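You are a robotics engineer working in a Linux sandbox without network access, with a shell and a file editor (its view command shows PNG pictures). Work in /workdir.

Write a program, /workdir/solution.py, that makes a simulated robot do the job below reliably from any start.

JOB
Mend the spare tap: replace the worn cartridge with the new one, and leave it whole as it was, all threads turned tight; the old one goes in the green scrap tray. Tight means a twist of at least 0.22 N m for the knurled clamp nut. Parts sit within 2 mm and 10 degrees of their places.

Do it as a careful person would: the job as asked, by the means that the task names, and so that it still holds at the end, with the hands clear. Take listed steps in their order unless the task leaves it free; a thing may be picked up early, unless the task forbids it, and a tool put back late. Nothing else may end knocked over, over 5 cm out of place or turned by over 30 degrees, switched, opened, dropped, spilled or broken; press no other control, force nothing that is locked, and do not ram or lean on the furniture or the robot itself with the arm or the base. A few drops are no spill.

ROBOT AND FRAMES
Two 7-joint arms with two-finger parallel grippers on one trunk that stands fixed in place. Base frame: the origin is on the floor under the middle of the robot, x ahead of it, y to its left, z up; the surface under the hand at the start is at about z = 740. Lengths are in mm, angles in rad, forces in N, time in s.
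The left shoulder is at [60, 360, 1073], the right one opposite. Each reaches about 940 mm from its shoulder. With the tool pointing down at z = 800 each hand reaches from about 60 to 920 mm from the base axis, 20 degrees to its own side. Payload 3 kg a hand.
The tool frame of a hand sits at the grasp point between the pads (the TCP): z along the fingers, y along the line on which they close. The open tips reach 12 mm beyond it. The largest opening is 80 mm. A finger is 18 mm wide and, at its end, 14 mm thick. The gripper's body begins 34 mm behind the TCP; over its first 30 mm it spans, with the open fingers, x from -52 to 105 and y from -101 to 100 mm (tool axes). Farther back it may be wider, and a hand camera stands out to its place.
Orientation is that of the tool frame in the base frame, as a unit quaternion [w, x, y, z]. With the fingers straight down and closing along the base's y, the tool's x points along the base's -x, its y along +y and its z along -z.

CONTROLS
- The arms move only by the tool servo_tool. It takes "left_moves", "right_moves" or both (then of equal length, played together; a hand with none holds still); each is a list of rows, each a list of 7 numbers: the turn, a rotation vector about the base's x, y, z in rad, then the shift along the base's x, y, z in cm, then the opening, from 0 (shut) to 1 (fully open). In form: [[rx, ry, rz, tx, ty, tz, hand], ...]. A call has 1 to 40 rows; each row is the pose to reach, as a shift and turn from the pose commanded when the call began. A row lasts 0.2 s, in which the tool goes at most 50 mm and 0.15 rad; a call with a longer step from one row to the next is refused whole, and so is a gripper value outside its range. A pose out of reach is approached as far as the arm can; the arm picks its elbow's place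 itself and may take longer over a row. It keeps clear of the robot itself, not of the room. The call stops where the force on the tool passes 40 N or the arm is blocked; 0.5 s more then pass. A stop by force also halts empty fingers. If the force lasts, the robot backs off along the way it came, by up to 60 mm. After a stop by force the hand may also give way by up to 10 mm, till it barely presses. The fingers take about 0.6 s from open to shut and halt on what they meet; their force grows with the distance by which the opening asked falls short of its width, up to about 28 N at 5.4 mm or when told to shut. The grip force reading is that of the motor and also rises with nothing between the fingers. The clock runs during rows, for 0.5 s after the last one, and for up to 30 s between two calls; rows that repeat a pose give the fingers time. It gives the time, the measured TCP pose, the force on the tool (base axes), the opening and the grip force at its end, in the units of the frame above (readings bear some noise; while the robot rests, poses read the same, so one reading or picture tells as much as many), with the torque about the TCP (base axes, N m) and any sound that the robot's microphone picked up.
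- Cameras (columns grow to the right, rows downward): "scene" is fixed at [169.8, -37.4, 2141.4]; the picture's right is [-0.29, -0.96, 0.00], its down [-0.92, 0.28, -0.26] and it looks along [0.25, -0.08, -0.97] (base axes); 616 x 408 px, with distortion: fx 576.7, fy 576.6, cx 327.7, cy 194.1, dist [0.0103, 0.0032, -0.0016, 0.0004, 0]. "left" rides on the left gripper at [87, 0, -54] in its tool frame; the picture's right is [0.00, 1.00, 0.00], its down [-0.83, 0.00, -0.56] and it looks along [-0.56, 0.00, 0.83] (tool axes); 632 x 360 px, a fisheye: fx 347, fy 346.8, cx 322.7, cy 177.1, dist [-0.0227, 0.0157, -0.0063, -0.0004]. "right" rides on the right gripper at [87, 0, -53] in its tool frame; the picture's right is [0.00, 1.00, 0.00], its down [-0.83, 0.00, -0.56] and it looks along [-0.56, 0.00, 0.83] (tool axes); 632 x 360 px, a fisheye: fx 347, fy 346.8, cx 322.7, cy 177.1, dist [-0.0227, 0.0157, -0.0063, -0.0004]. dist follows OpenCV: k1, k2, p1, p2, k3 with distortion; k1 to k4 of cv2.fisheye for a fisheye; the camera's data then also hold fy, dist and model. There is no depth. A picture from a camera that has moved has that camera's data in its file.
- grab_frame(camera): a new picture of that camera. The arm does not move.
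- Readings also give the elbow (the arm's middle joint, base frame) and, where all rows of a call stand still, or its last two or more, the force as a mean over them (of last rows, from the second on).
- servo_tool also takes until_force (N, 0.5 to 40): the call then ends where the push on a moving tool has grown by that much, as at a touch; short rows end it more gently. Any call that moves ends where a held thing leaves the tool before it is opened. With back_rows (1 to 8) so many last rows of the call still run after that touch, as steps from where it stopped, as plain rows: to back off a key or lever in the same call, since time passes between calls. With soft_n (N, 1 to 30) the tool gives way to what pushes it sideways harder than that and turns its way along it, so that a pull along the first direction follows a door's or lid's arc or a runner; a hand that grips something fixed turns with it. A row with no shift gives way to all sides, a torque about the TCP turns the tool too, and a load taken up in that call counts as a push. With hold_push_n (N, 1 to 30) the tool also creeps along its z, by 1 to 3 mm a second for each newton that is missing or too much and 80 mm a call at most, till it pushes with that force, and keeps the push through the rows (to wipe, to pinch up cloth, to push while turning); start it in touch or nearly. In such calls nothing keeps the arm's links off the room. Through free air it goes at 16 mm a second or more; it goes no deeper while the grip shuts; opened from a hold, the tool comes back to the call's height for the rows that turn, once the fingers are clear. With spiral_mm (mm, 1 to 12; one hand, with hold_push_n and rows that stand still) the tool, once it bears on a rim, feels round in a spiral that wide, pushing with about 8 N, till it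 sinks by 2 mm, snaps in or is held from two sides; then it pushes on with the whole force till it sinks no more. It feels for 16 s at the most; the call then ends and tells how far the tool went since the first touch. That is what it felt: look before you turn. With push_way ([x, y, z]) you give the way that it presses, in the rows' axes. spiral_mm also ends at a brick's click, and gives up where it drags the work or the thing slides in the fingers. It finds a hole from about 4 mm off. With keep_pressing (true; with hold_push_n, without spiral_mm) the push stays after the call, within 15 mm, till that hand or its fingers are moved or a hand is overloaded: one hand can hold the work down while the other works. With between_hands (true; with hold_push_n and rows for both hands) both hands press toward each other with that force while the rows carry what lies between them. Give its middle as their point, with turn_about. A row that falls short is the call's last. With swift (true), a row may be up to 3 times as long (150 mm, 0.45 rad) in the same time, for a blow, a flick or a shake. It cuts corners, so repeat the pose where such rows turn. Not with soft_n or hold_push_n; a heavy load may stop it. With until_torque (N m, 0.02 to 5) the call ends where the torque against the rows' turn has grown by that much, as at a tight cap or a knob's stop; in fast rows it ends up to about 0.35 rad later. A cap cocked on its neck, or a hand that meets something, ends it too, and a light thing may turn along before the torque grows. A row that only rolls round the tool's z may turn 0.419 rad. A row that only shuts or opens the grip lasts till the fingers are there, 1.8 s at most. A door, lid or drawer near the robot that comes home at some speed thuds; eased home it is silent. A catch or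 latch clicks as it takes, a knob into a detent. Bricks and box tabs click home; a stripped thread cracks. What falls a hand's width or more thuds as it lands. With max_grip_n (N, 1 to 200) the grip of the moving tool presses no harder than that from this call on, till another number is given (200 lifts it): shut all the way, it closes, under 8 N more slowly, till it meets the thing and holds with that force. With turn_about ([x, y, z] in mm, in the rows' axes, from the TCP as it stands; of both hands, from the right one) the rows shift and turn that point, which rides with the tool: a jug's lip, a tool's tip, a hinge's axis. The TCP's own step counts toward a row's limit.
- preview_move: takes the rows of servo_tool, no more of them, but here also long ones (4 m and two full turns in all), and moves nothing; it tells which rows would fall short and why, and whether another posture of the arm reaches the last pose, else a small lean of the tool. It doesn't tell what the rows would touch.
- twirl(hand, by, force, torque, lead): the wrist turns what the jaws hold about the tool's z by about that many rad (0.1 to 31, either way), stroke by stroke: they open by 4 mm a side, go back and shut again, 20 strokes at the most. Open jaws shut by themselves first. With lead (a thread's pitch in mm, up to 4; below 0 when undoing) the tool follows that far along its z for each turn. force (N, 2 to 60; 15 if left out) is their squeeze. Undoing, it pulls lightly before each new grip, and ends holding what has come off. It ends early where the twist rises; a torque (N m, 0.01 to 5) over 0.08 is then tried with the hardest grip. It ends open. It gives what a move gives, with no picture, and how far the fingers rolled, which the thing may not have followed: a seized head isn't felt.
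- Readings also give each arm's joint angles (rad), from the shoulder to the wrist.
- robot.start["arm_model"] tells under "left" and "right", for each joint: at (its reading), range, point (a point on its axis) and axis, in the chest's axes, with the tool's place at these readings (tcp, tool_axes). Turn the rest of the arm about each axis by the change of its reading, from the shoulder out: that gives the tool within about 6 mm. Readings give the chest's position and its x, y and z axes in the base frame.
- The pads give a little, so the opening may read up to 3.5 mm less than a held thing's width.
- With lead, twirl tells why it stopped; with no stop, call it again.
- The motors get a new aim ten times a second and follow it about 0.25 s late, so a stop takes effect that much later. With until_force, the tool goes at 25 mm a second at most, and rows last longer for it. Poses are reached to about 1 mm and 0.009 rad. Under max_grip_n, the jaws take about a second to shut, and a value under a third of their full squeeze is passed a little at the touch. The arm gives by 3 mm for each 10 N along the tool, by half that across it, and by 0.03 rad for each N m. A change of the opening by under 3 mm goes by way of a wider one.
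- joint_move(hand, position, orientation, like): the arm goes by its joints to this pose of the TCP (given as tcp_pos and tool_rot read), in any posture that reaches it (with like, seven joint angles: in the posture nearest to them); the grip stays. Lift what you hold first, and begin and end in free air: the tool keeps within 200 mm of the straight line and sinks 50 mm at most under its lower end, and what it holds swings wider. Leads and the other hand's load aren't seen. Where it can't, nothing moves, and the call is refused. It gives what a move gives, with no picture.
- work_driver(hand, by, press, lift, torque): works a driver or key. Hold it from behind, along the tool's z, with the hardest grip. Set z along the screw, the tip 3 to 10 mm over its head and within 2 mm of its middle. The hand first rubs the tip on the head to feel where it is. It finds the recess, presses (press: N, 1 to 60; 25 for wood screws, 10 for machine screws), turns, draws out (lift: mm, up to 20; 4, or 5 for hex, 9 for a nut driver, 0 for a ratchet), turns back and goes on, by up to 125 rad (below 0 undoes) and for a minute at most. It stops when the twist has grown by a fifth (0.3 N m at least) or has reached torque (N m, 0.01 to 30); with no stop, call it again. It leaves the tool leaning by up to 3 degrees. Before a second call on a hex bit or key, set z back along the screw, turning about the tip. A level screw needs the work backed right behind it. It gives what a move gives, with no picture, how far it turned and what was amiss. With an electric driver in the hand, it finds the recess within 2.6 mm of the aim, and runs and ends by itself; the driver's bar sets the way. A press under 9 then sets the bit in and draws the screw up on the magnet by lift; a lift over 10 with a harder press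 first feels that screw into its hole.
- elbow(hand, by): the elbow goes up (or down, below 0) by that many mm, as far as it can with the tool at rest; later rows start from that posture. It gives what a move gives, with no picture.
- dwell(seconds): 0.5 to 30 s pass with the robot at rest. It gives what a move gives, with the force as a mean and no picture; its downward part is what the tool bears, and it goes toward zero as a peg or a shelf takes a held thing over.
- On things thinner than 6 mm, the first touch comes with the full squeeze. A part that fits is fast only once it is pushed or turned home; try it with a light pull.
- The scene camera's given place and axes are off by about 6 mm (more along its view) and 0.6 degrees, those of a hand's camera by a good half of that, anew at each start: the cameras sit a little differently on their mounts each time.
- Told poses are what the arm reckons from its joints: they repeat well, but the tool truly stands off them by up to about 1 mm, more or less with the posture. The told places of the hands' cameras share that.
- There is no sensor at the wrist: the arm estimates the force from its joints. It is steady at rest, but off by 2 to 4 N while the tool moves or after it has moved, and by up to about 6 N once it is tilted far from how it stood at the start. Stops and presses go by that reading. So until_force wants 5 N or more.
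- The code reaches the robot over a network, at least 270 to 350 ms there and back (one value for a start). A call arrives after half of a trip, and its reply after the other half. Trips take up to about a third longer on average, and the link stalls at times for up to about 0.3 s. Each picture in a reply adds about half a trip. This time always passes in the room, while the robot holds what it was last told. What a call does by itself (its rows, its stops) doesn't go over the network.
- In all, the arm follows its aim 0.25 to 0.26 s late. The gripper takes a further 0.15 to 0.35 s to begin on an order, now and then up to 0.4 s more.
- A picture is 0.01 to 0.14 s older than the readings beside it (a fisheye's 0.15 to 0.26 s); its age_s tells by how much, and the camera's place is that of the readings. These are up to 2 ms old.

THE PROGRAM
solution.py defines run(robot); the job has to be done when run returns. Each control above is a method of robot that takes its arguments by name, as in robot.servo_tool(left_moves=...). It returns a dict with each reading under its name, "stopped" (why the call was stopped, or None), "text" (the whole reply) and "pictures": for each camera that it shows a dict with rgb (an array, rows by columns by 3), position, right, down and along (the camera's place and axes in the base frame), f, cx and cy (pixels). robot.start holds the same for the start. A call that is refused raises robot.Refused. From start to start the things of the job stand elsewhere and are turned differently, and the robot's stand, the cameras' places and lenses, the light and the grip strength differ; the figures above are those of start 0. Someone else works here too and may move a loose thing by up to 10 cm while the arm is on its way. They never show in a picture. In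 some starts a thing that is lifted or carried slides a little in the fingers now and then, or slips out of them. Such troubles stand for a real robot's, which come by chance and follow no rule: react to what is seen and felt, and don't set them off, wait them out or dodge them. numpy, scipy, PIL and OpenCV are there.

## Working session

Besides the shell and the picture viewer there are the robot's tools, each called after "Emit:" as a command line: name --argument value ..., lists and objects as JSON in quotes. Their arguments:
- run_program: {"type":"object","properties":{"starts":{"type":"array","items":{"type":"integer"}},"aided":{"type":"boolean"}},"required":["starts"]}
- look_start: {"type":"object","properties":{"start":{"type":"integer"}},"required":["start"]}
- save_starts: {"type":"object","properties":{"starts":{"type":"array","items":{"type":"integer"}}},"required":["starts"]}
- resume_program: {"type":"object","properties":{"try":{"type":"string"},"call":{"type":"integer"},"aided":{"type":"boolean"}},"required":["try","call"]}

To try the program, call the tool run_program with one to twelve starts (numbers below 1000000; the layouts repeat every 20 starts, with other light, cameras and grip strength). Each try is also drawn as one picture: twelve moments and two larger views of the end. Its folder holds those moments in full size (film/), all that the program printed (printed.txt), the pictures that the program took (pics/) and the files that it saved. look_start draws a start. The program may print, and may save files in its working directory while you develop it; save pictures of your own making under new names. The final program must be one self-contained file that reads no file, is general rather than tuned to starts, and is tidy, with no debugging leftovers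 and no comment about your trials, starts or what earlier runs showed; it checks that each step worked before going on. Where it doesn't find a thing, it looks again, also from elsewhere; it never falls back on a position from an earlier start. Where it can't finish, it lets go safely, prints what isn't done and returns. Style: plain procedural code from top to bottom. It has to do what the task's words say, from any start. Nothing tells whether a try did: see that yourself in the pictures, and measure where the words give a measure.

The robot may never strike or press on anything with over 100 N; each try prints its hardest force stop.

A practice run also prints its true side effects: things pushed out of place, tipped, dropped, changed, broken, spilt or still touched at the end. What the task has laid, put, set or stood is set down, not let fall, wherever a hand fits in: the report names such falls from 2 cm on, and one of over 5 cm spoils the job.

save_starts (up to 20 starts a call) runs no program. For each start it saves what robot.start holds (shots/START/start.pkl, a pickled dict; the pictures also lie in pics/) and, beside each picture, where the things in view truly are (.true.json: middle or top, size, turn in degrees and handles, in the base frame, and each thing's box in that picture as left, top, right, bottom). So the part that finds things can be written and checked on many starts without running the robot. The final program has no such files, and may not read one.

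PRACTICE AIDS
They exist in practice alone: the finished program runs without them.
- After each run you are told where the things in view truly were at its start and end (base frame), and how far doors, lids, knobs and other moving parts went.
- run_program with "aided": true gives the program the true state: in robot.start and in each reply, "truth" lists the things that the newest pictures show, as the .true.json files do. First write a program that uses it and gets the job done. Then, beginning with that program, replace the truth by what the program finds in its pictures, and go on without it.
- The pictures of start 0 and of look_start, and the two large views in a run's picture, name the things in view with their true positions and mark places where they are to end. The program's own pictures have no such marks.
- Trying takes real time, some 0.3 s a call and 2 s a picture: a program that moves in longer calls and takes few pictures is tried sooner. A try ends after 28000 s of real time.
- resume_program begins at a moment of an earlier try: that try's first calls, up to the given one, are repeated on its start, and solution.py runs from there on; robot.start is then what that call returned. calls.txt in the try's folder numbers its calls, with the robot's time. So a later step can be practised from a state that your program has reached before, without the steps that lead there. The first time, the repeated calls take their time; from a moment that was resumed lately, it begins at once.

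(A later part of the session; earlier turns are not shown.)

```bash
cd /workdir && cat src/60_plan.py
```

```text
# ---------------------------------------------------------------- planning

ROOM = 10.0
SPARE_OPENING = 14.0
STEEPEST = 70.0
RANK = 1000.0
GRIPPER = skin_of([block((-24, -104, -64), (24, 104, -32)), block((-54, -23, -84), (-24, 23, -35)),
                   block((24, -28, -88), (108, 28, -35)), block((-40, -108, -108), (40, 108, -64), spacing=15),
                   turned([(0, -270, 0), (70, -270, 0), (58, -108, 0), (0, -108, 0)], spacing=20)])

TAP_TOP = [turned([(0, 100, 0), (85, 100, 0), (85, 190, 0), (0, 190, 0)])]

# Where a part may be gripped: on which of its shapes, how far along it, how wide it is there, and how far
# the TCP stays back and aside. The first grip is the one by which it is taken off and put on.
CARTRIDGE_GRIPS = [(1, 68, 10, 0, 0), (1, 62, 10, 6, 0), (0, 47, 24.2, 0, 0), (0, 47, 24.2, 6, 0), (0, 20, 34.2, 6, 0)]
GRIPS = {"old": CARTRIDGE_GRIPS, "new": CARTRIDGE_GRIPS,
         "ring": [(0, 6, 34.2, 8, 0), (0, 4.5, 34.2, 2, 0), (0, 5.5, 34.2, 9, 6), (0, 5.5, 34.2, 9, -6)],
         "nut": [(0, 20, 49.2, 7, 0), (0, 13, 49.2, 0, 0), (0, 13, 49.2, 6, 0), (0, 6, 49.2, 4, 0)],
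         "dome": [(0, 24, 57.4, 5.5, 0), (0, 20, 57.4, 0, 0), (0, 14, 57.4, 5, 0), (0, 7, 57.4, 0, 0)],
         "lever": [(0, 9.4, 25.6, 4, 0), (0, 9.4, 25.6, 9, 0), (1, 38, 13.6, 4, 0), (1, 38, 13.6, 8, 0),
                   (1, 54, 15.6, 7, 0)]}

# How far from upright a part may be set down, to settle on its base by itself.
SLACK = {"old": 20, "new": 20, "ring": 60, "nut": 30, "dome": 25, "lever": 45}


def hand_points(hand, width):
    return np.r_[apply(hand, GRIPPER), skin_of(finger_shapes(hand, width))]


def load_points(hand):
    return apply(hand @ state["grasp"], SKINS[state["held"]]) if state["held"] else np.zeros((0, 3))


def gaps(points, obstacles):
    """How near the points come to strange things on the bench, to the leaflet or a wall, and to each obstacle."""
    height = points[:, 2] - TABLE
    low = points[height < 60]
    clutter = np.hypot(np.maximum(on_map("to_clutter", low), 0), np.maximum(low[:, 2] - TABLE - 45, 0))
    tall = 0.3 * (on_map("to_tall", points[::3] - np.outer(height[::3], (0.25, 0, 0))) + 8)
    found = [clutter.min(initial=ROOM), tall.min()]
    points = points[height < 260]
    points = points[np.argsort(points[:, 2])]
    for shape in obstacles:
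        middle = apply(shape["at"], (shape["low"] + shape["high"]) / 2)
        reach = np.abs(shape["at"][:3, :3]) @ (shape["high"] - shape["low"]) / 2 + ROOM
        near = points[:np.searchsorted(points[:, 2], middle[2] + reach[2])]
        near = near[(np.abs(near[:, 0] - middle[0]) < reach[0]) & (np.abs(near[:, 1] - middle[1]) < reach[1])]
        found.append(distance([shape], near).min() if len(near) else ROOM)
    return np.array(found)


def crowding(hands, width, obstacles):
    """0 where the hand has room at all these poses, more the nearer it comes to things, infinite where it hits."""
    own, least = hand_points(np.eye(4), width), np.inf
    for some in filter(None, (hands[:1], hands[1:])):
        points = np.concatenate([apply(hand, own) for hand in some])
        least = np.minimum(least, gaps(points, obstacles))
        if least.min() < 0 or points[:, 2].min() < TABLE:
            return np.inf
    short = np.maximum(ROOM - least, 0)
    return np.sum(short + short ** 3 / 40)


def mishap(hand, words):
    """A setback that is held against hand poses like this one from now on."""
    state["mishaps"].append(hand)
    return Setback(words)


def cheapest(options, more_cost, patience=250):
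    """The option that costs least, once more_cost is added to its own; None if none can be done."""
    def own_cost(option):
        blame = sum(0.5 ** (apart_in_plan(option["hand"], hand) / 25) for hand in state["mishaps"])
        return option["cost"] + (60 * blame ** 3 + 40 * blame if blame < 2.5 else np.inf)

    best, least = None, np.inf
    for tried, option in enumerate(sorted(options, key=own_cost)):
        if own_cost(option) >= least or best and tried > patience:
            break
        total = own_cost(option) + more_cost(option)
        if total < least and (hand_lean(option["hand"]) < 10 or in_reach(option["hand"])):
            best, least = option, total
    return best


def posture_cost(hand):
    yaw = hand_yaw(hand)
    return abs(yaw - 35) / 15 + hand_lean(hand) / 8 if -76 < yaw < 200 and hand_lean(hand) < STEEPEST else np.inf


def way_down(hand):
    return [raised(hand, height) for height in (0, 25, 50, 90, 130)]


def way_in(hand, back):
    """The poses on the way to a hand pose, the last first: down to a place so far behind it, then along the fingers."""
    return [backed(hand, length) for length in np.arange(0, back - 10, 15)] + way_down(backed(hand, back))


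def obstacles_now():
    """All known things and, while a part is missing, the space on top of the tap, where it may be."""
    missing = "body" in state["at"] and not all(is_known(name) for name in SEAT)
    return scene(state["held"]) + (placed(TAP_TOP, state["at"]["body"]) if missing else [])


def moving_points(hand):
    return np.r_[hand_points(hand, max(state["width"], 80 * state["opening"])), load_points(hand)]


def level_for(hands, height):
    """How high the hand has to be, at these attitudes, to pass that far over the bench."""
    return TABLE + height + max(hand[2, 3] - moving_points(hand)[:, 2].min() for hand in hands)


def plan_route(start, target, height):
    """A way over the top of things: up, across at the lowest level above this height that is clear, and down."""
    if apart_in_plan(start, target) < 8:
        return [start, target]
    obstacles, turning_place = obstacles_now(), state["turning_place"]
    base, least = max(start[2, 3], target[2, 3], level_for([start, target], height)), np.inf
    for level, detour in lattice(base + np.array([0, 20, 45, 75, 110, 150]), [0, 1]):
        cost = (level - base) / 15 + 3 * detour
        if cost < least:
            stops = [(start[:2, 3], start), *[(turning_place, start), (turning_place, target)] * int(detour),
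                     (target[:2, 3], target)]
            across = [pose((*place, level), hand[:3, :3]) for place, hand in stops]
            short = ROOM - np.min([gaps(moving_points(hand), obstacles) for hand in poses_along(across, 20)], axis=0)
            cost += np.sum(np.maximum(short, 0) ** 2)
            if cost < least:
                least, route = cost, [start, *across, target]
    return route


def travel(target):
    """Go to a hand pose, clear of all things and with the elbow clear of the wall."""
    route = plan_route(state["hand"], target, 220 if state["mishaps"] or "body" not in state["at"] else 90)
    if len(route) > 2 and strain(state["joints"], route) > 0.2:
        top = raised(route[0], max(0.0, level_for(route[:1], 220) - route[0][2, 3]))
        high_route = plan_route(top, target, 200)
        swivel, remaining = plan_swivel(postures(state["joints"], [route[0], top])[-1], high_route)
        if remaining < strain(state["joints"], route) - 0.2 and not move(top, 30.0):
            route = high_route
            for joints in swivel[::-2][::-1]:
                swivel_to(joints)
    for before, hand in zip(route, route[1:]):
        if apart(before, hand) > 0.5 and move(hand, 30.0 if state["held"] else 45.0):
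            move(before, 20.0)
            raise mishap(target, "the arm was stopped on its way")


def seat_hands(name, grasp):
    """The hand poses that would hold a part so gripped at its seat."""
    yaws = {"lever": [0], "old": [0, 180], "new": [0, 180]}.get(name, range(0, 360, 15))
    hands = [state["at"]["body"] @ pose(SEAT[name][:3, 3], about("z", yaw)) @ inverse(grasp) for yaw in yaws]
    return [hand for hand in hands if hand_lean(hand) < 12 and -60 < hand_yaw(hand) < 150]


def rests(name, grasp, width):
    """Ways to set a part so gripped down at the origin: the hand, and the pose that the part settles in.
    Standing it up ranks before laying it on its side, and that before leaving it upside down."""
    hand = hand_pose((0, 0, 0))
    axis = (hand @ grasp)[:3, 2]
    options = []
    level = unit(axis * [1, 1, 0] + [1e-4, 0, 0])
    for rank, goal, slack in ((1, UP, SLACK[name]), (1 if name == "old" else 2, level, 10), (3, -UP, 10)):
        angle = np.degrees(np.arccos(np.clip(axis @ goal, -1, 1)))
        for short in np.arange(0, min(slack, angle) + 1, 5):
            if angle - short < 56:
                tipped = pose(turn=rotation(unit(np.cross(axis, goal)) * np.radians(angle - short))) @ hand
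                touch = -apply(tipped @ grasp, SKINS[name])[:, 2].min()
                fall = max(0.0, 0.5 - hand_points(tipped, width + 8)[:, 2].min() - touch)
                settled = pose(turn=swing(axis, goal)) @ hand @ grasp
                settled = raised(settled, -apply(settled, SKINS[name])[:, 2].min())
                if fall < 10:
                    options.append(dict(cost=rank * RANK + short + 3 * fall + hand_lean(tipped) / 8, rank=rank,
                                        hand=raised(tipped, touch + fall), fall=fall, settled=settled))
    return sorted(options, key=lambda option: option["cost"])


def grasps(name, T, worst_rank):
    """Ways to grip a part that lies at T. Those by which it can be put on rank first, then the
    others by how well it can be set down from them."""
    options = []
    for number, (index, height, width, back, aside) in enumerate(GRIPS[name] if worst_rank else GRIPS[name][:1]):
        shape = SHAPES[name][index]
        frame = T @ shape["at"]
        axis, spot = frame[:3, 2], apply(frame, (0, 0, height))
        square = "field" not in shape
        first = frame[:3, 1] if square or abs(axis[2]) > 0.95 else unit(np.cross(axis, UP))
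        for angle in np.radians(np.arange(0, 360, 90 if square else 15)):
            across = rotation(axis * angle) @ first
            down = unit(across * across[2] - UP)
            pitched = [rotation(across * np.radians(pitch)) @ down
                       for pitch in (0, 20, -20, 32, -32, 44, -44, 54, -54, 66, -66)]
            for way in [-axis] + (pitched if worst_rank else []):
                hand = pose(spot, np.array([np.cross(across, way), across, way]).T) @ pose((aside, 0, -back))
                if abs(across[2]) < 0.65 and posture_cost(hand) < np.inf:
                    grasp = inverse(hand) @ T
                    fitting = number == 0 and way @ axis < -0.999 and bool(seat_hands(name, grasp))
                    twist = abs(wrap(yaw_of(DOWN @ grasp[:3, :3]))) if name == "lever" else 0
                    if fitting and twist < 20:
                        options.append(dict(cost=posture_cost(hand) + twist, rank=0, hand=hand, width=width))
                    elif (worst_rank and hand_points(hand, width)[:, 2].min() > TABLE
                          and distance(SHAPES[name], apply(inverse(T), hand_points(hand, width)[len(GRIPPER):])).min() > -1.5):
                        options += [dict(rest, cost=rest["cost"] + posture_cost(hand), hand=hand, width=width)
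                                    for rest in rests(name, grasp, width)[:1] if rest["rank"] <= worst_rank]
    return options


def passes(name, poses, obstacles):
    """Whether a part gets from the first of these poses through the others without running into things."""
    skin = apply(poses[0], SKINS[name])
    sides = SKINS[name][skin[:, 2] > skin[:, 2].min() + 3]
    first, later = (gaps(np.concatenate([apply(T, sides) for T in some]), obstacles)[1:] for some in (poses[:1], poses[1:]))
    return np.all(later > np.minimum(first, 0) - 1.5)


def plan_grasp(name, T, worst_rank, ignoring=None):
    """How to grip a part that lies at T, and from how far back to come to it."""
    others = scene(name, "body", ignoring) + placed(tap_shapes(), state["at"]["body"])
    obstacles = others + placed(SHAPES[name], T)

    def more_cost(option):
        hand = option["hand"]
        hands = way_in(hand, option["back"])
        if near_tap(T[:3, 3], 25):
            return crowding(hands + way_down(hand), option["opening"], obstacles)
        cost = crowding(hands, option["opening"], obstacles)
        return cost if cost < np.inf and passes(name, [step @ inverse(hand) @ T for step in hands], others) else np.inf

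    return cheapest([dict(option, cost=option["cost"] + cost, opening=option["width"] + spare, back=back)
                     for option in grasps(name, T, worst_rank) for spare, back, cost in
                     ((SPARE_OPENING, 45, 0), (SPARE_OPENING, 90, 15), (7, 45, 30), (7, 90, 45))], more_cost)


def plan_nudge(name):
    """How to bring a part into the open with the shut fingers: by a push from the side or, if it is
    flat or rolls, by pressing on its top."""
    T, others = pose_of(name), scene(name)
    skin, middle = apply(T, SKINS[name]), middle_of(name, T)
    low, high = skin[:, 2].min(), skin[:, 2].max()
    rolls = name != "lever" and abs(T[2, 2]) < 0.3
    options, outcomes = [], {}
    for heading, length in itertools.product(range(0, 360, 15), (25, 50, 80, 120)):
        way = about("z", heading)[:, 0]
        end = shifted(T, length * way)
        fall = low - floor_at(middle_of(name, end))
        if (not passes(name, [shifted(T, step * way) for step in range(0, length + 1, 8)], others)
                or on_map("to_edge", middle_of(name, end)) < min(on_map("to_edge", middle), 50)):
            continue
        behind = 21 - ((skin - middle) @ way)[np.abs((skin - middle) @ np.cross(UP, way)) < 17].min()
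        starts = [(middle - behind * way, 0.75 * low + 0.25 * high, 0)]
        if rolls and abs(way @ T[:3, 2]) < 0.3:
            starts += [(apply(T, (0, 0, min(15, SHAPES[name][0]["high"][2] / 2))), high, 20)]
        elif name == "ring":
            starts += [(middle, high, 20), (middle + 13 * way, high, 30)]
        for (spot, height, cost), yaw, pitch in itertools.product(starts, range(-75, 196, 15), (0, 22, -22, -40, -55, -68)):
            hand = backed(hand_pose((*spot[:2], height + 9 * abs(np.sin(np.radians(pitch)))), yaw, pitch), 12)
            options.append(dict(cost=cost + posture_cost(hand) + length / 5 + abs(wrap(yaw - heading, 90)) / 3 + fall,
                                hand=hand, shift=(length + 8) * way, on_top=height == high, end=raised(end, -fall),
                                key=(heading, length)))

    def more_cost(option):
        hand, shift = option["hand"], option["shift"]
        swept = [shifted(hand, share * shift) for share in (0.25, 0.5, 0.75)]
        cost = crowding(way_in(hand, 70) + swept + way_in(shifted(hand, shift), 70), 0, others)
        if cost < np.inf:
            cost += crowding(way_in(raised(hand, 1), 70), 0, placed(SHAPES[name], T)) / 10
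        if cost < np.inf and option["key"] not in outcomes:
            outcomes[option["key"]] = plan_grasp(name, option["end"], 3)
        return cost + (0 if outcomes.get(option["key"]) else RANK - np.linalg.norm(shift))

    return cheapest(options, more_cost, 10000)


def free_spots(name):
    """Places on the bench to lay a part aside, with their costs: near the tap, but far from edges and other things."""
    span = np.arange(-300, 301, 20)
    spots = state["at"]["body"][:3, 3] + lattice(span, span, [0])
    size = np.hypot(*SKINS[name][:, :2].T).max() if name != "lever" else 45
    taken = skin_of(scene(name))[::3, :2]
    to_things = np.array([np.linalg.norm(taken - spot[:2], axis=1).min() for spot in spots])
    free = np.min([to_things, on_map("to_clutter", spots) - 30, on_map("to_tall", spots) - 60], axis=0) - size
    to_edge = on_map("to_edge", spots)
    costs = (np.linalg.norm(spots - state["at"]["body"][:3, 3], axis=1) / 12 + np.maximum(130 - to_edge, 0) / 3
             + np.maximum(30 - free, 0) + (not state["fitting"]) * np.maximum(100 - free, 0) / 3)
    return [(costs[i], spots[i]) for i in np.flatnonzero((free > 10) & (to_edge > size + 25))]


def tray_spots():
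    return [(np.linalg.norm(offset), apply(state["at"]["tray"], offset)) for offset in lattice([-10, 0, 10], [-10, 0, 10], [4])]


def plan_rest(name, spots):
    """Where and how to set the held part down, so that it is easier to grip the next time."""
    obstacles, width = scene(name), state["width"]
    middle = SKINS[name].mean(0)
    for rest in rests(name, state["grasp"], width):
        centred = pose(-apply(rest["settled"], middle) * [1, 1, 0])
        options = [dict(cost=cost + posture_cost(turned_there @ rest["hand"]), fall=rest["fall"],
                        hand=turned_there @ rest["hand"], settled=turned_there @ rest["settled"])
                   for cost, spot in spots for yaw in range(-70, 200, 20)
                   for turned_there in [pose(spot, about("z", yaw)) @ centred]]
        failed = []

        def more_cost(option):
            T = option["settled"]
            cost = crowding(way_down(option["hand"]), width + 8, obstacles)
            if cost == np.inf or not passes(name, [raised(T, 200), T], obstacles):
                return np.inf
            if name == "old" or len(failed) < 60 and all(apart(T, other) > 30 for other in failed):
                if name == "old" or plan_grasp(name, T, rest["rank"] - 1):
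                    return cost
                failed.append(T)
            return cost + RANK

        best = cheapest(options, more_cost, 2500)
        if best:
            return best
    return None
```

```bash
cd /workdir && cat src/70_job.py
```

```text
# ---------------------------------------------------------------- looking

SURE, CLEAR = 0.33, 0.47
STEM_TOP = TABLE + 167.6
PITCH = 1.5
THREAD = 3 * PITCH
CAMERA = np.array([87.0, 0.0, -53.0])


def view_of(spot, yaw, length):
    """The hand pose from which the camera looks at a spot from that far."""
    hand = hand_pose((0, 0, 0), yaw)
    return shifted(hand, spot - apply(hand, CAMERA + length * np.array([-0.56, 0, 0.83])))


def near_tap(point, reach):
    return "body" in state["at"] and np.linalg.norm(point[:2] - state["at"]["body"][:2, 3]) < reach


def best_of(finds):
    return max(finds, key=lambda find: find[0])


def survey_bench(name):
    """Find the tap, calibrate the camera on it, and chart the bench with the tray and the new cartridge."""
    state.update(mount=np.eye(4), at={})
    shots, score = [], 0.0
    for place in ((450, -270, 1120), (480, 0, 1120), (400, -200, 1150), (520, -250, 1100)):
        if score < 0.3:
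            move(hand_pose(place, 0, -15))
            shots.append(take_shot())
        if score < 0.3 and len(shots) > 1:
            learn_wood(shots)
            score, tap = best_of(search(name, [shot], colour_seeds(name, [shot], [100], 3), "standing") for shot in shots)
    if score < 0.3:
        raise Trouble("the tap was not found")
    count = len(shots)
    for yaw, height in ((-50, 260), (20, 215), (100, 250), (165, 215)):
        move(hand_pose(tap[:3, 3] + height * UP, yaw))
        shots.append(take_shot())
    for used in (count, count + 1, count + 4):
        tap = fit(tap_shapes(), tap, shots[:used], [], STANDING, (10, 8, 6, 4, 3, 2, 1.5, 1),
                  mount_freedom=(4, 4, 6, 0.006, 0.006, 0.006))
    if min(quality(name, tap, [shot]) for shot in shots[count:]) < SURE:
        raise Setback("it was not made out from all sides")
    state["at"][name] = tap
    state["turning_place"] = tap[:2, 3] + (-50, 60)
    for other, height in (("tray", 4), ("new", 28)):
        score, T = search(other, shots[:count], colour_seeds(other, shots[:count], [height], 4), "standing")
        if score > 0.3:
            state["at"][other] = T
    map_bench(shots)
    locate("tray")
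    locate("new")
    return True


def is_seated(name, T, proud):
    """Whether a part at T sits on its seat, or at most so far above it."""
    off = inverse(state["at"]["body"] @ SEAT[name]) @ T
    return (np.hypot(*off[:2, 3]) < 2.5 and -2.5 < off[2, 3] < 1.8 + proud and tilt_of(off) < 6
            and (name != "lever" or abs(yaw_of(off)) < 10))


def close_shots(spot, lengths):
    """Two pictures of a spot from different sides."""
    covers, obstacles, shots, yaws = scene(state["held"]), obstacles_now(), [], []
    views = [dict(cost=posture_cost(hand) + length / 15, hand=hand) for yaw in range(-60, 166, 15)
             for length in lengths for hand in [view_of(spot, yaw, length)]
             if load_points(hand)[:, 2].min(initial=np.inf) > TABLE + 90]
    around = spot + lattice([-12, 12], [-12, 12], [0, 12])

    def more_cost(view):
        covered = hidden(covers, around, apply(view["hand"], CAMERA)).mean()
        return 3 * crowding(way_down(view["hand"]), 80, obstacles) + 40 * covered

    for _ in range(2):
        view = cheapest([view for view in views if all(abs(hand_yaw(view["hand"]) - yaw) > 70 for yaw in yaws)], more_cost)
        if view:
            travel(view["hand"])
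            yaws.append(hand_yaw(view["hand"]))
            shots.append(take_shot())
    return shots


def examine(name, spot):
    """Look at a spot from close by, for the thing's likeliest pose around there and its quality."""
    shots = close_shots(spot, (200, 240, 290, 350) if name in SEAT else (330, 380))
    if not shots:
        return 0.0, None
    seeds = [seed for seed in colour_seeds(name, shots, [100] if name == "body" else [12, 45], 4)
             if np.linalg.norm((seed - spot)[:2]) < 130]
    if name not in SEAT:
        return search(name, shots, [spot] + seeds, "standing")
    on_seat = fit(SHAPES[name], state["at"]["body"] @ SEAT[name], shots, scene(), ANYHOW, (4, 3, 2, 1.5, 1))
    score, T = best_of([(quality(name, on_seat, shots), on_seat), search(name, shots, [spot] + seeds, "resting")])
    if score < 0.55:
        seeds = [spot, spot + 30 * UP] if spot[2] > TABLE + 90 else [seed + 15 * UP for seed in [spot] + seeds[:1]]
        leaning_score, leaning = search(name, shots, seeds, "leaning")
        score, T = best_of([(score, T), (leaning_score - 0.04, leaning)])
    middle = spot if T is None else middle_of(name, T)
    return score - 0.1 * (on_map("to_clutter", middle) < 0) - 0.3 * (on_map("to_tall", middle) < 0), T


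def likely_spots(name):
    """Spots where a missing thing may be: where it was last, on the tap, and what one overview after another shows."""
    if name in state["last_seen"]:
        last = state["last_seen"][name]
        spots = [middle_of(name, last)]
        if name in SEAT:
            spots = [middle_of(name, state["at"]["body"] @ SEAT[name]), np.array([*spots[0][:2], floor_at(spots[0]) + 12])]
        yield from spots if near_tap(last[:3, 3], 20) else spots[::-1]
    shots = []
    for x, y, yaw in ((-20, -110, 0), (-20, 140, 0), (60, -40, 160), (50, -130, 90), (50, 60, -70), (-60, 0, 20)):
        travel(hand_pose((*state["turning_place"] + (x, y), 1100), yaw, -15))
        shots = shots[-2:] + [take_shot()]
        seeds = colour_seeds(name, shots, [100] if name == "body" else [12, 45], 5)
        finds = [search(name, shots, [seed], "resting" if name in SEAT else "standing") for seed in seeds]
        yield from [middle_of(name, T) for score, T in sorted(finds, key=lambda find: -find[0])[:2] if score > 0.22]


def locate(name):
    """See to it that a thing's place is known. The search ends at a clear find, or else takes the best one."""
    if is_known(name):
        return
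    if name != "body":
        locate("body")
    if not state["held"]:
        state["opening"] = 1.0
    finds, tried = [(0.0, None)], []
    for spot in likely_spots(name):
        if all(np.linalg.norm(spot - other) > 25 for other in tried) and (name == "body" or near_tap(spot, 480)) and on_map("to_tall", spot) > -10:
            tried.append(spot)
            finds.append(examine(name, spot))
        if best_of(finds)[0] > CLEAR - 0.08 * (name == "old") - 0.01 * len(tried):
            break
    score, T = best_of(finds)
    if score < SURE:
        raise Trouble(f"the {name} was not found")
    if name == "ring" and T[2, 2] < 0:
        T = T @ pose((0, 0, 9), about("x", 180))
    if name in SEAT and is_seated(name, T, THREAD * (name == "nut")):
        state["stack"].append(name)
    else:
        state["at"][name] = T


def confirm(name, shot):
    """Correct a thing's place by a picture from close by, and tell whether it is about where it was."""
    before = state["at"][name]
    fits = [fit(shapes_of(name), before @ pose(turn=about("z", yaw)), [shot], scene(name), STANDING)
            for yaw in ((0, 30, -30) if name in ("old", "new") else (0,))]
    score, T = best_of((quality(name, T, [shot]), T) for T in fits)
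    if score < SURE - 0.06 * (apart(before, T) < 4):
        forget(name)
        locate(name)
        return False
    state["at"][name] = T
    return apart(before, T) < 6


def check_grasp(shot):
    """See how the held part sits in the fingers, and tell whether that is about as was thought."""
    name, hand, before = state["held"], state["hand"], pose_of(state["held"])
    span = np.arange(-10, 10.1, 1.0)
    finds = [(quality(name, before, [shot]) + 0.05, before)]
    for sideways in ([0], span):
        shifts = lattice(sideways, [0], span) @ hand[:3, :3].T
        freedom = (5 if len(sideways) > 1 else 1e-3, 1e-3, 5, 1e-5, 0.2, 0.2 if name == "lever" else 1e-5)
        for pitch in (0, 12, -12, 25, -25):
            T = hand @ pose(turn=about("y", pitch)) @ state["grasp"]
            T = shifted(T, shifts[rough_match(SHAPES[name], T, shifts, [shot], []).argmax()])
            T = fit(SHAPES[name], T, [shot], [], freedom, (3, 2, 1.5, 1), hand[:3, :3])
            finds.append((quality(name, T, [shot]) - 0.004 * apart(before, T) - 0.1 * (len(sideways) > 1), T))
    score, T = best_of(finds)
    if score < SURE - 0.05 or apart(before, T) < 2:
        return True
    state["grasp"] = inverse(hand) @ T
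    return apart(before, T) < 4


def check_groove(shot):
    """Dark stripes on the new cartridge mark the ends of its groove: see whether one faces the camera."""
    T = pose_of("new")
    camera = apply(inverse(T), camera_of(shot)[:3, 3])
    facing = 90 * round(np.degrees(np.arctan2(camera[1], camera[0])) / 90)
    angles = np.radians(facing + np.arange(-36, 37, 1.5))
    spots = np.array([[(17.2 * np.cos(angle), 17.2 * np.sin(angle), z) for angle in angles] for z in range(17, 31, 2)])
    tints = sample(shot["tints"], project(shot, apply(T, spots))).mean(0)
    blue = tints[:, 0] + tints[:, 2]
    striped = np.median(blue) - blue[14:-14].min() > 0.3
    if striped == (facing % 180 == 0):
        state["grasp"] = state["grasp"] @ pose(turn=about("z", 90))


# ---------------------------------------------------------------- handling parts

STROKE = (-55.0, 145.0)
ENTRY = {"old": 120.0, "new": 120.0, "ring": 137.0, "nut": 120.0, "dome": 136.0, "lever": 167.6}


def touch(target, step=10.0, force=7.0):
    """Go to a hand pose, but stop at a touch; tell by how much the hand stayed short of it."""
    move(target, step, until_force=force)
    return np.linalg.norm(target[:3, 3] - state["hand"][:3, 3])


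def let_go(spare=SPARE_OPENING):
    """Open the fingers and draw them back."""
    state["held"] = None
    set_fingers(state["width"] + spare)
    move(backed(state["hand"], 50), 15.0)


def lift_clear(back=0):
    """Gently draw the held part back by so much, or else lift it off the tap; tell whether it came."""
    top = TABLE + 135 if state["held"] in ("old", "new") else STEM_TOP
    height = max(top + 15 - load_points(state["hand"])[:, 2].min(), 15)
    return touch(backed(state["hand"], back) if back else raised(state["hand"], height), 5.0, 12.0) < 5


def push(shift, pressing):
    """Shift the hand slowly, pressing down or not; tell whether it was held up."""
    if not pressing:
        return touch(shifted(state["hand"], shift), 5.0, 15.0) > np.linalg.norm(shift) / 2
    rows = [row()] * 5 + [row(shift=share * shift) for share in np.linspace(0, 1, int(np.linalg.norm(shift) / 6) + 1)]
    return bool(servo(rows, hold_push_n=4, push_way=[0, 0, -1]))


def nudge(name):
    """Push a part into the open with the shut fingers."""
    plan = plan_nudge(name)
    if not plan:
        raise Trouble("there is no room to grip it")
    state["opening"] = 0.0
    travel(backed(plan["hand"], 70))
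    before = pose_of(name)
    if confirm(name, take_shot()):
        hand = shifted(plan["hand"], (middle_of(name, pose_of(name)) - middle_of(name, before)) * [1, 1, 0])
        blocked = touch(backed(hand, 6)) > 3
        if not blocked:
            touch(hand, 2.0, 5.0)
            blocked = push(plan["shift"], plan["on_top"])
        move(backed(state["hand"], 70), 15.0)
        forget(name)
        locate(name)
        if blocked or np.linalg.norm(middle_of(name, pose_of(name)) - middle_of(name, before)) < 6:
            raise mishap(plan["hand"], "it does not let itself be pushed")


def make_room(name):
    """Clear the way to a part that cannot be gripped: take up a neighbour, or else push the part itself."""
    T = pose_of(name)
    for other in SEAT:
        if other != name and other in state["at"] and np.linalg.norm((pose_of(other) - T)[:2, 3]) < 180:
            if plan_grasp(name, T, 3, other) and plan_grasp(other, pose_of(other), 3):
                return pick(other)
    if name in state["stack"]:
        raise Trouble("there is no room to grip it")
    nudge(name)


def pick(name):
    """Take a part, off the tap or from wherever it lies."""
    if state["held"]:
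        spots = free_spots(state["held"])
        set_down(state["held"], [(cost + max(0.0, 170 - np.linalg.norm(spot[:2] - pose_of(name)[:2, 3])), spot)
                                 for cost, spot in spots])
    for part in SEAT:
        locate(part)
    for _ in range(5):
        seated, before = name in state["stack"], pose_of(name)
        plan = plan_grasp(name, before, 0) or not seated and plan_grasp(name, before, 3)
        if not plan:
            make_room(name)
            raise Setback("there was no room to grip it")
        opening = min(80.0, plan["opening"])
        state["opening"] = opening / 80
        travel(backed(plan["hand"], plan["back"]))
        if confirm("body" if seated else name, take_shot()):
            break
    else:
        raise Setback("it does not stay in one place")
    T = pose_of(name)
    hand = T @ inverse(before) @ plan["hand"]
    if seated and name == "nut":
        roll_to(STROKE[0])
        hand = hand_pose(hand[:3, 3], STROKE[0])
    blocked = touch(hand) > 4
    if not blocked:
        set_fingers(0)
    if blocked or not -4.5 < state["width"] - plan["width"] < 2:
        set_fingers(opening)
        move(backed(hand, plan["back"]), 15.0)
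        forget(name)
        raise mishap(hand, "the fingers did not get hold of it")
    grasp = inverse(hand) @ T
    grasp[[0, 2], 3] += (inverse(state["hand"]) @ hand)[[0, 2], 3]
    if seated and name == "nut":
        unscrew(opening)
    forget(name)
    state.update(held=name, grasp=grasp, fitting=plan["rank"] == 0)
    if not lift_clear(0 if near_tap(T[:3, 3], 25) else plan["back"]):
        forget(name)
        let_go()
        raise Setback("it sticks")
    shot = take_shot()
    check_grasp(shot)
    if name == "new" and state["fitting"]:
        check_groove(shot)


def unscrew(opening):
    """Turn the gripped nut stroke by stroke until a light pull lifts it off its thread."""
    rise = PITCH * (STROKE[1] - STROKE[0]) / 360
    bottom = state["hand"][:3, 3]
    for stroke in range(1, 15):
        roll_to(STROKE[1], rise)
        top = bottom + min(stroke * rise, THREAD) * UP
        if stroke * rise > THREAD and touch(hand_pose(top + 7 * UP, STROKE[1]), 2.0) < 1.5:
            return
        set_fingers(opening)
        roll_to(STROKE[0])
        move(hand_pose(top, STROKE[0]))
        set_fingers(0)
    let_go()
    raise Trouble("it does not come off its thread")


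def set_down(name, spots):
    """Set the held part down on one of the spots."""
    plan = plan_rest(name, spots)
    if not plan:
        raise Trouble("there is no room to set it down")
    travel(raised(plan["hand"], 35))
    shot = take_shot()
    if not check_grasp(shot):
        raise Setback("it slid in the fingers")
    if floor_at(plan["settled"][:3, 3]) > TABLE and not confirm("tray", shot):
        raise Setback("the tray was moved")
    if touch(raised(plan["hand"], 8), force=6.0) < 2:
        touch(raised(plan["hand"], 0 if plan["fall"] else -6), 2.0, 5.0)
    if state["hand"][2, 3] - plan["hand"][2, 3] > 18:
        move(raised(state["hand"], 60), 15.0)
        raise mishap(plan["hand"], "something is in the way")
    state["at"][name] = plan["settled"]
    let_go(SPARE_OPENING if hand_lean(state["hand"]) < 10 else 8)
    confirm(name, take_shot())


def plan_seat(name):
    """The hand pose at which the held part is home, or the nut on top of its thread."""
    seats = [dict(cost=posture_cost(hand), hand=hand) for hand in seat_hands(name, state["grasp"])]
    if not seats:
        raise Setback("it is askew in the fingers")
    seat = cheapest(seats, lambda option: min(crowding([option["hand"]], 80, []), RANK))
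    return raised(seat["hand"], THREAD * (name == "nut"))


def put_on(name):
    """Slide the held part onto its seat, let go, and see that it sits there."""
    bottom = SEAT[name][2, 3] + THREAD * (name == "nut")
    top = 135 if name == "new" else STEM_TOP - TABLE
    travel(raised(plan_seat(name), top + 15 - bottom))
    shot = take_shot()
    if not check_grasp(shot):
        raise Setback("it slid in the fingers")
    if not confirm("body", shot):
        raise Setback("the tap was moved")
    seat = plan_seat(name)
    travel(raised(seat, top + 10 - bottom))
    if touch(raised(seat, ENTRY[name] + 4 - bottom), force=6.0) < 2:
        touch(raised(seat, -5), 2.0, 6.0)
    short, before = state["hand"][2, 3] - seat[2, 3], np.inf
    while 1.5 < short < before - 1:
        servo([row()] * 5, hold_push_n=8, spiral_mm=4, push_way=[0, 0, -1])
        short, before = state["hand"][2, 3] - seat[2, 3], short
    if short > 2.5:
        state["fitting"] = False
        lift_clear()
        raise Setback(f"it stays {short:.0f} mm short of its seat")
    state["stack"].append(name)
    let_go()
    check_seat(name, THREAD * (name == "nut"))


def check_seat(name, proud):
    """See that the part on top of the tap sits there, at most so far above its seat."""
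    shot = take_shot()
    confirm("body", shot)
    seat = pose_of(name)
    forget(name)
    T = fit(SHAPES[name], raised(seat, proud), [shot], scene(), (0.1, 0.1, 5, 0.01, 0.02, 0.05 if name == "lever" else 1e-5))
    if quality(name, T, [shot]) < SURE or not is_seated(name, T, proud):
        raise Setback("it does not sit right")
    state["stack"].append(name)


def screw_stroke(place, degrees):
    """Grip the nut and turn it on. The pads slip at about 0.35 N m, which spares the thread."""
    roll_to(STROKE[1])
    if touch(hand_pose(place, STROKE[1])) > 3:
        raise Setback("the fingers do not get round it")
    set_fingers(0, force=28)
    roll_to(STROKE[1] - degrees, -PITCH * degrees / 360 - 0.8)
    set_fingers(GRIPS["nut"][0][2] + SPARE_OPENING)


def tighten():
    """Run the nut down its thread and turn it tight; tell whether the twist rose as it should."""
    _, height, width, back, _ = GRIPS["nut"][0]
    place, degrees = apply(pose_of("nut"), (0, 0, height + back)), STROKE[1] - STROKE[0]
    state["opening"] = (width + SPARE_OPENING) / 80
    travel(hand_pose(place + 50 * UP, STROKE[1]))
    for stroke in range(5):
        screw_stroke(place + (THREAD - stroke * PITCH * degrees / 360) * UP, degrees)
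    roll_to(STROKE[1])
    stopped = ""
    for _ in range(4):
        stopped = stopped or take_in(state["robot"].twirl(hand="right", by=3.0, force=28, torque=0.28, lead=PITCH))
    screw_stroke(place, 60)
    move(raised(state["hand"], 50), 15.0)
    check_seat("nut", 0.0)
    return "twist" in stopped


# ---------------------------------------------------------------- the job

def stands_on_bench(name):
    T = state["at"][name]
    return tilt_of(T) < 8 and T[2, 3] < TABLE + 8


def lies_in_tray(name):
    middle = middle_of(name, inverse(state["at"]["tray"]) @ state["at"][name])
    return np.abs(middle[:2]).max() < 48 and middle[2] < 38


def take_off(name):
    locate("body")
    locate(name)
    if name in state["at"] and stands_on_bench(name):
        return True
    if state["held"] != name:
        pick(name)
    set_down(name, free_spots(name))
    return False


def scrap(name):
    for needed in ("body", name, "tray"):
        locate(needed)
    if name in state["at"] and lies_in_tray(name):
        return True
    if state["held"] != name:
        pick(name)
    set_down(name, tray_spots() + [(cost + RANK, spot) for cost, spot in free_spots(name)])
    return False


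def put_back(name):
    locate("body")
    locate(name)
    if name in state["stack"]:
        return name != "nut" or tighten()
    if state["held"] != name:
        pick(name)
    if state["fitting"] and seat_hands(name, state["grasp"]):
        put_on(name)
    else:
        set_down(name, free_spots(name))
    return False


def check_tray(name):
    """Look once more whether the worn cartridge is in the tray."""
    if name in state["at"] and "tray" in state["at"]:
        shots = close_shots(middle_of(name, state["at"][name]), (200, 240, 290))
        if all(quality(name, state["at"][name], [shot]) < SURE - 0.05 for shot in shots):
            forget("tray")
            forget(name)
    return scrap(name)


def persist(step, name):
    """Work at a step until it tells that it is done."""
    for _ in range(24):
        try:
            if step(name):
                return
        except Setback as setback:
            print(f"{name}: {setback}")
    raise Trouble("it did not work in many tries")


def empty_hand(name):
    if state["held"]:
        locate("body")
        set_down(name, free_spots(name))
    return True


def withdraw():
    """Set down what is still held, and lift the open hand clear."""
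    try:
        persist(empty_hand, state["held"])
    except Trouble:
        print(f"There is no place for the {state['held']}; it is lowered where it is.")
        state["held"] = None
        touch(raised(state["hand"], TABLE + 12 - state["hand"][2, 3]), force=6.0)
    set_fingers(min(80.0, state["width"] + SPARE_OPENING))
    move(raised(state["hand"], max(0.0, 1080 - state["hand"][2, 3])))


STEPS = [(survey_bench, "body", "find the tap, the tray and the new cartridge"),
         (take_off, "lever", "take off the lever"),
         (take_off, "dome", "take off the dome"),
         (take_off, "nut", "unscrew the clamp nut"),
         (take_off, "ring", "take off the thrust ring"),
         (scrap, "old", "put the worn cartridge in the tray"),
         (put_back, "new", "put in the new cartridge"),
         (put_back, "ring", "put back the thrust ring"),
         (put_back, "nut", "screw the clamp nut tight"),
         (put_back, "dome", "put back the dome"),
         (put_back, "lever", "put back the lever"),
         (check_tray, "old", "see that the worn cartridge is still in the tray")]


def run(robot):
    state.update(robot=robot, mount=np.eye(4), at={}, last_seen={}, mishaps=[], held=None, opening=1.0,
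                 stack=["old", "ring", "nut", "dome", "lever"], arm=robot.start["arm_model"]["right"],
                 chest=pose(robot.start["chest position"], np.transpose(robot.start["chest axes"])))
    take_in(robot.start)
    park_left_arm()
    for number, (step, name, words) in enumerate(STEPS):
        try:
            persist(step, name)
        except (Trouble, robot.Refused) as trouble:
            print(f"Could not {words}: {trouble}.")
            print("Not done:", "; ".join(words for _, _, words in STEPS[number:]))
            break
    else:
        print("The tap is mended.")
    withdraw()
```

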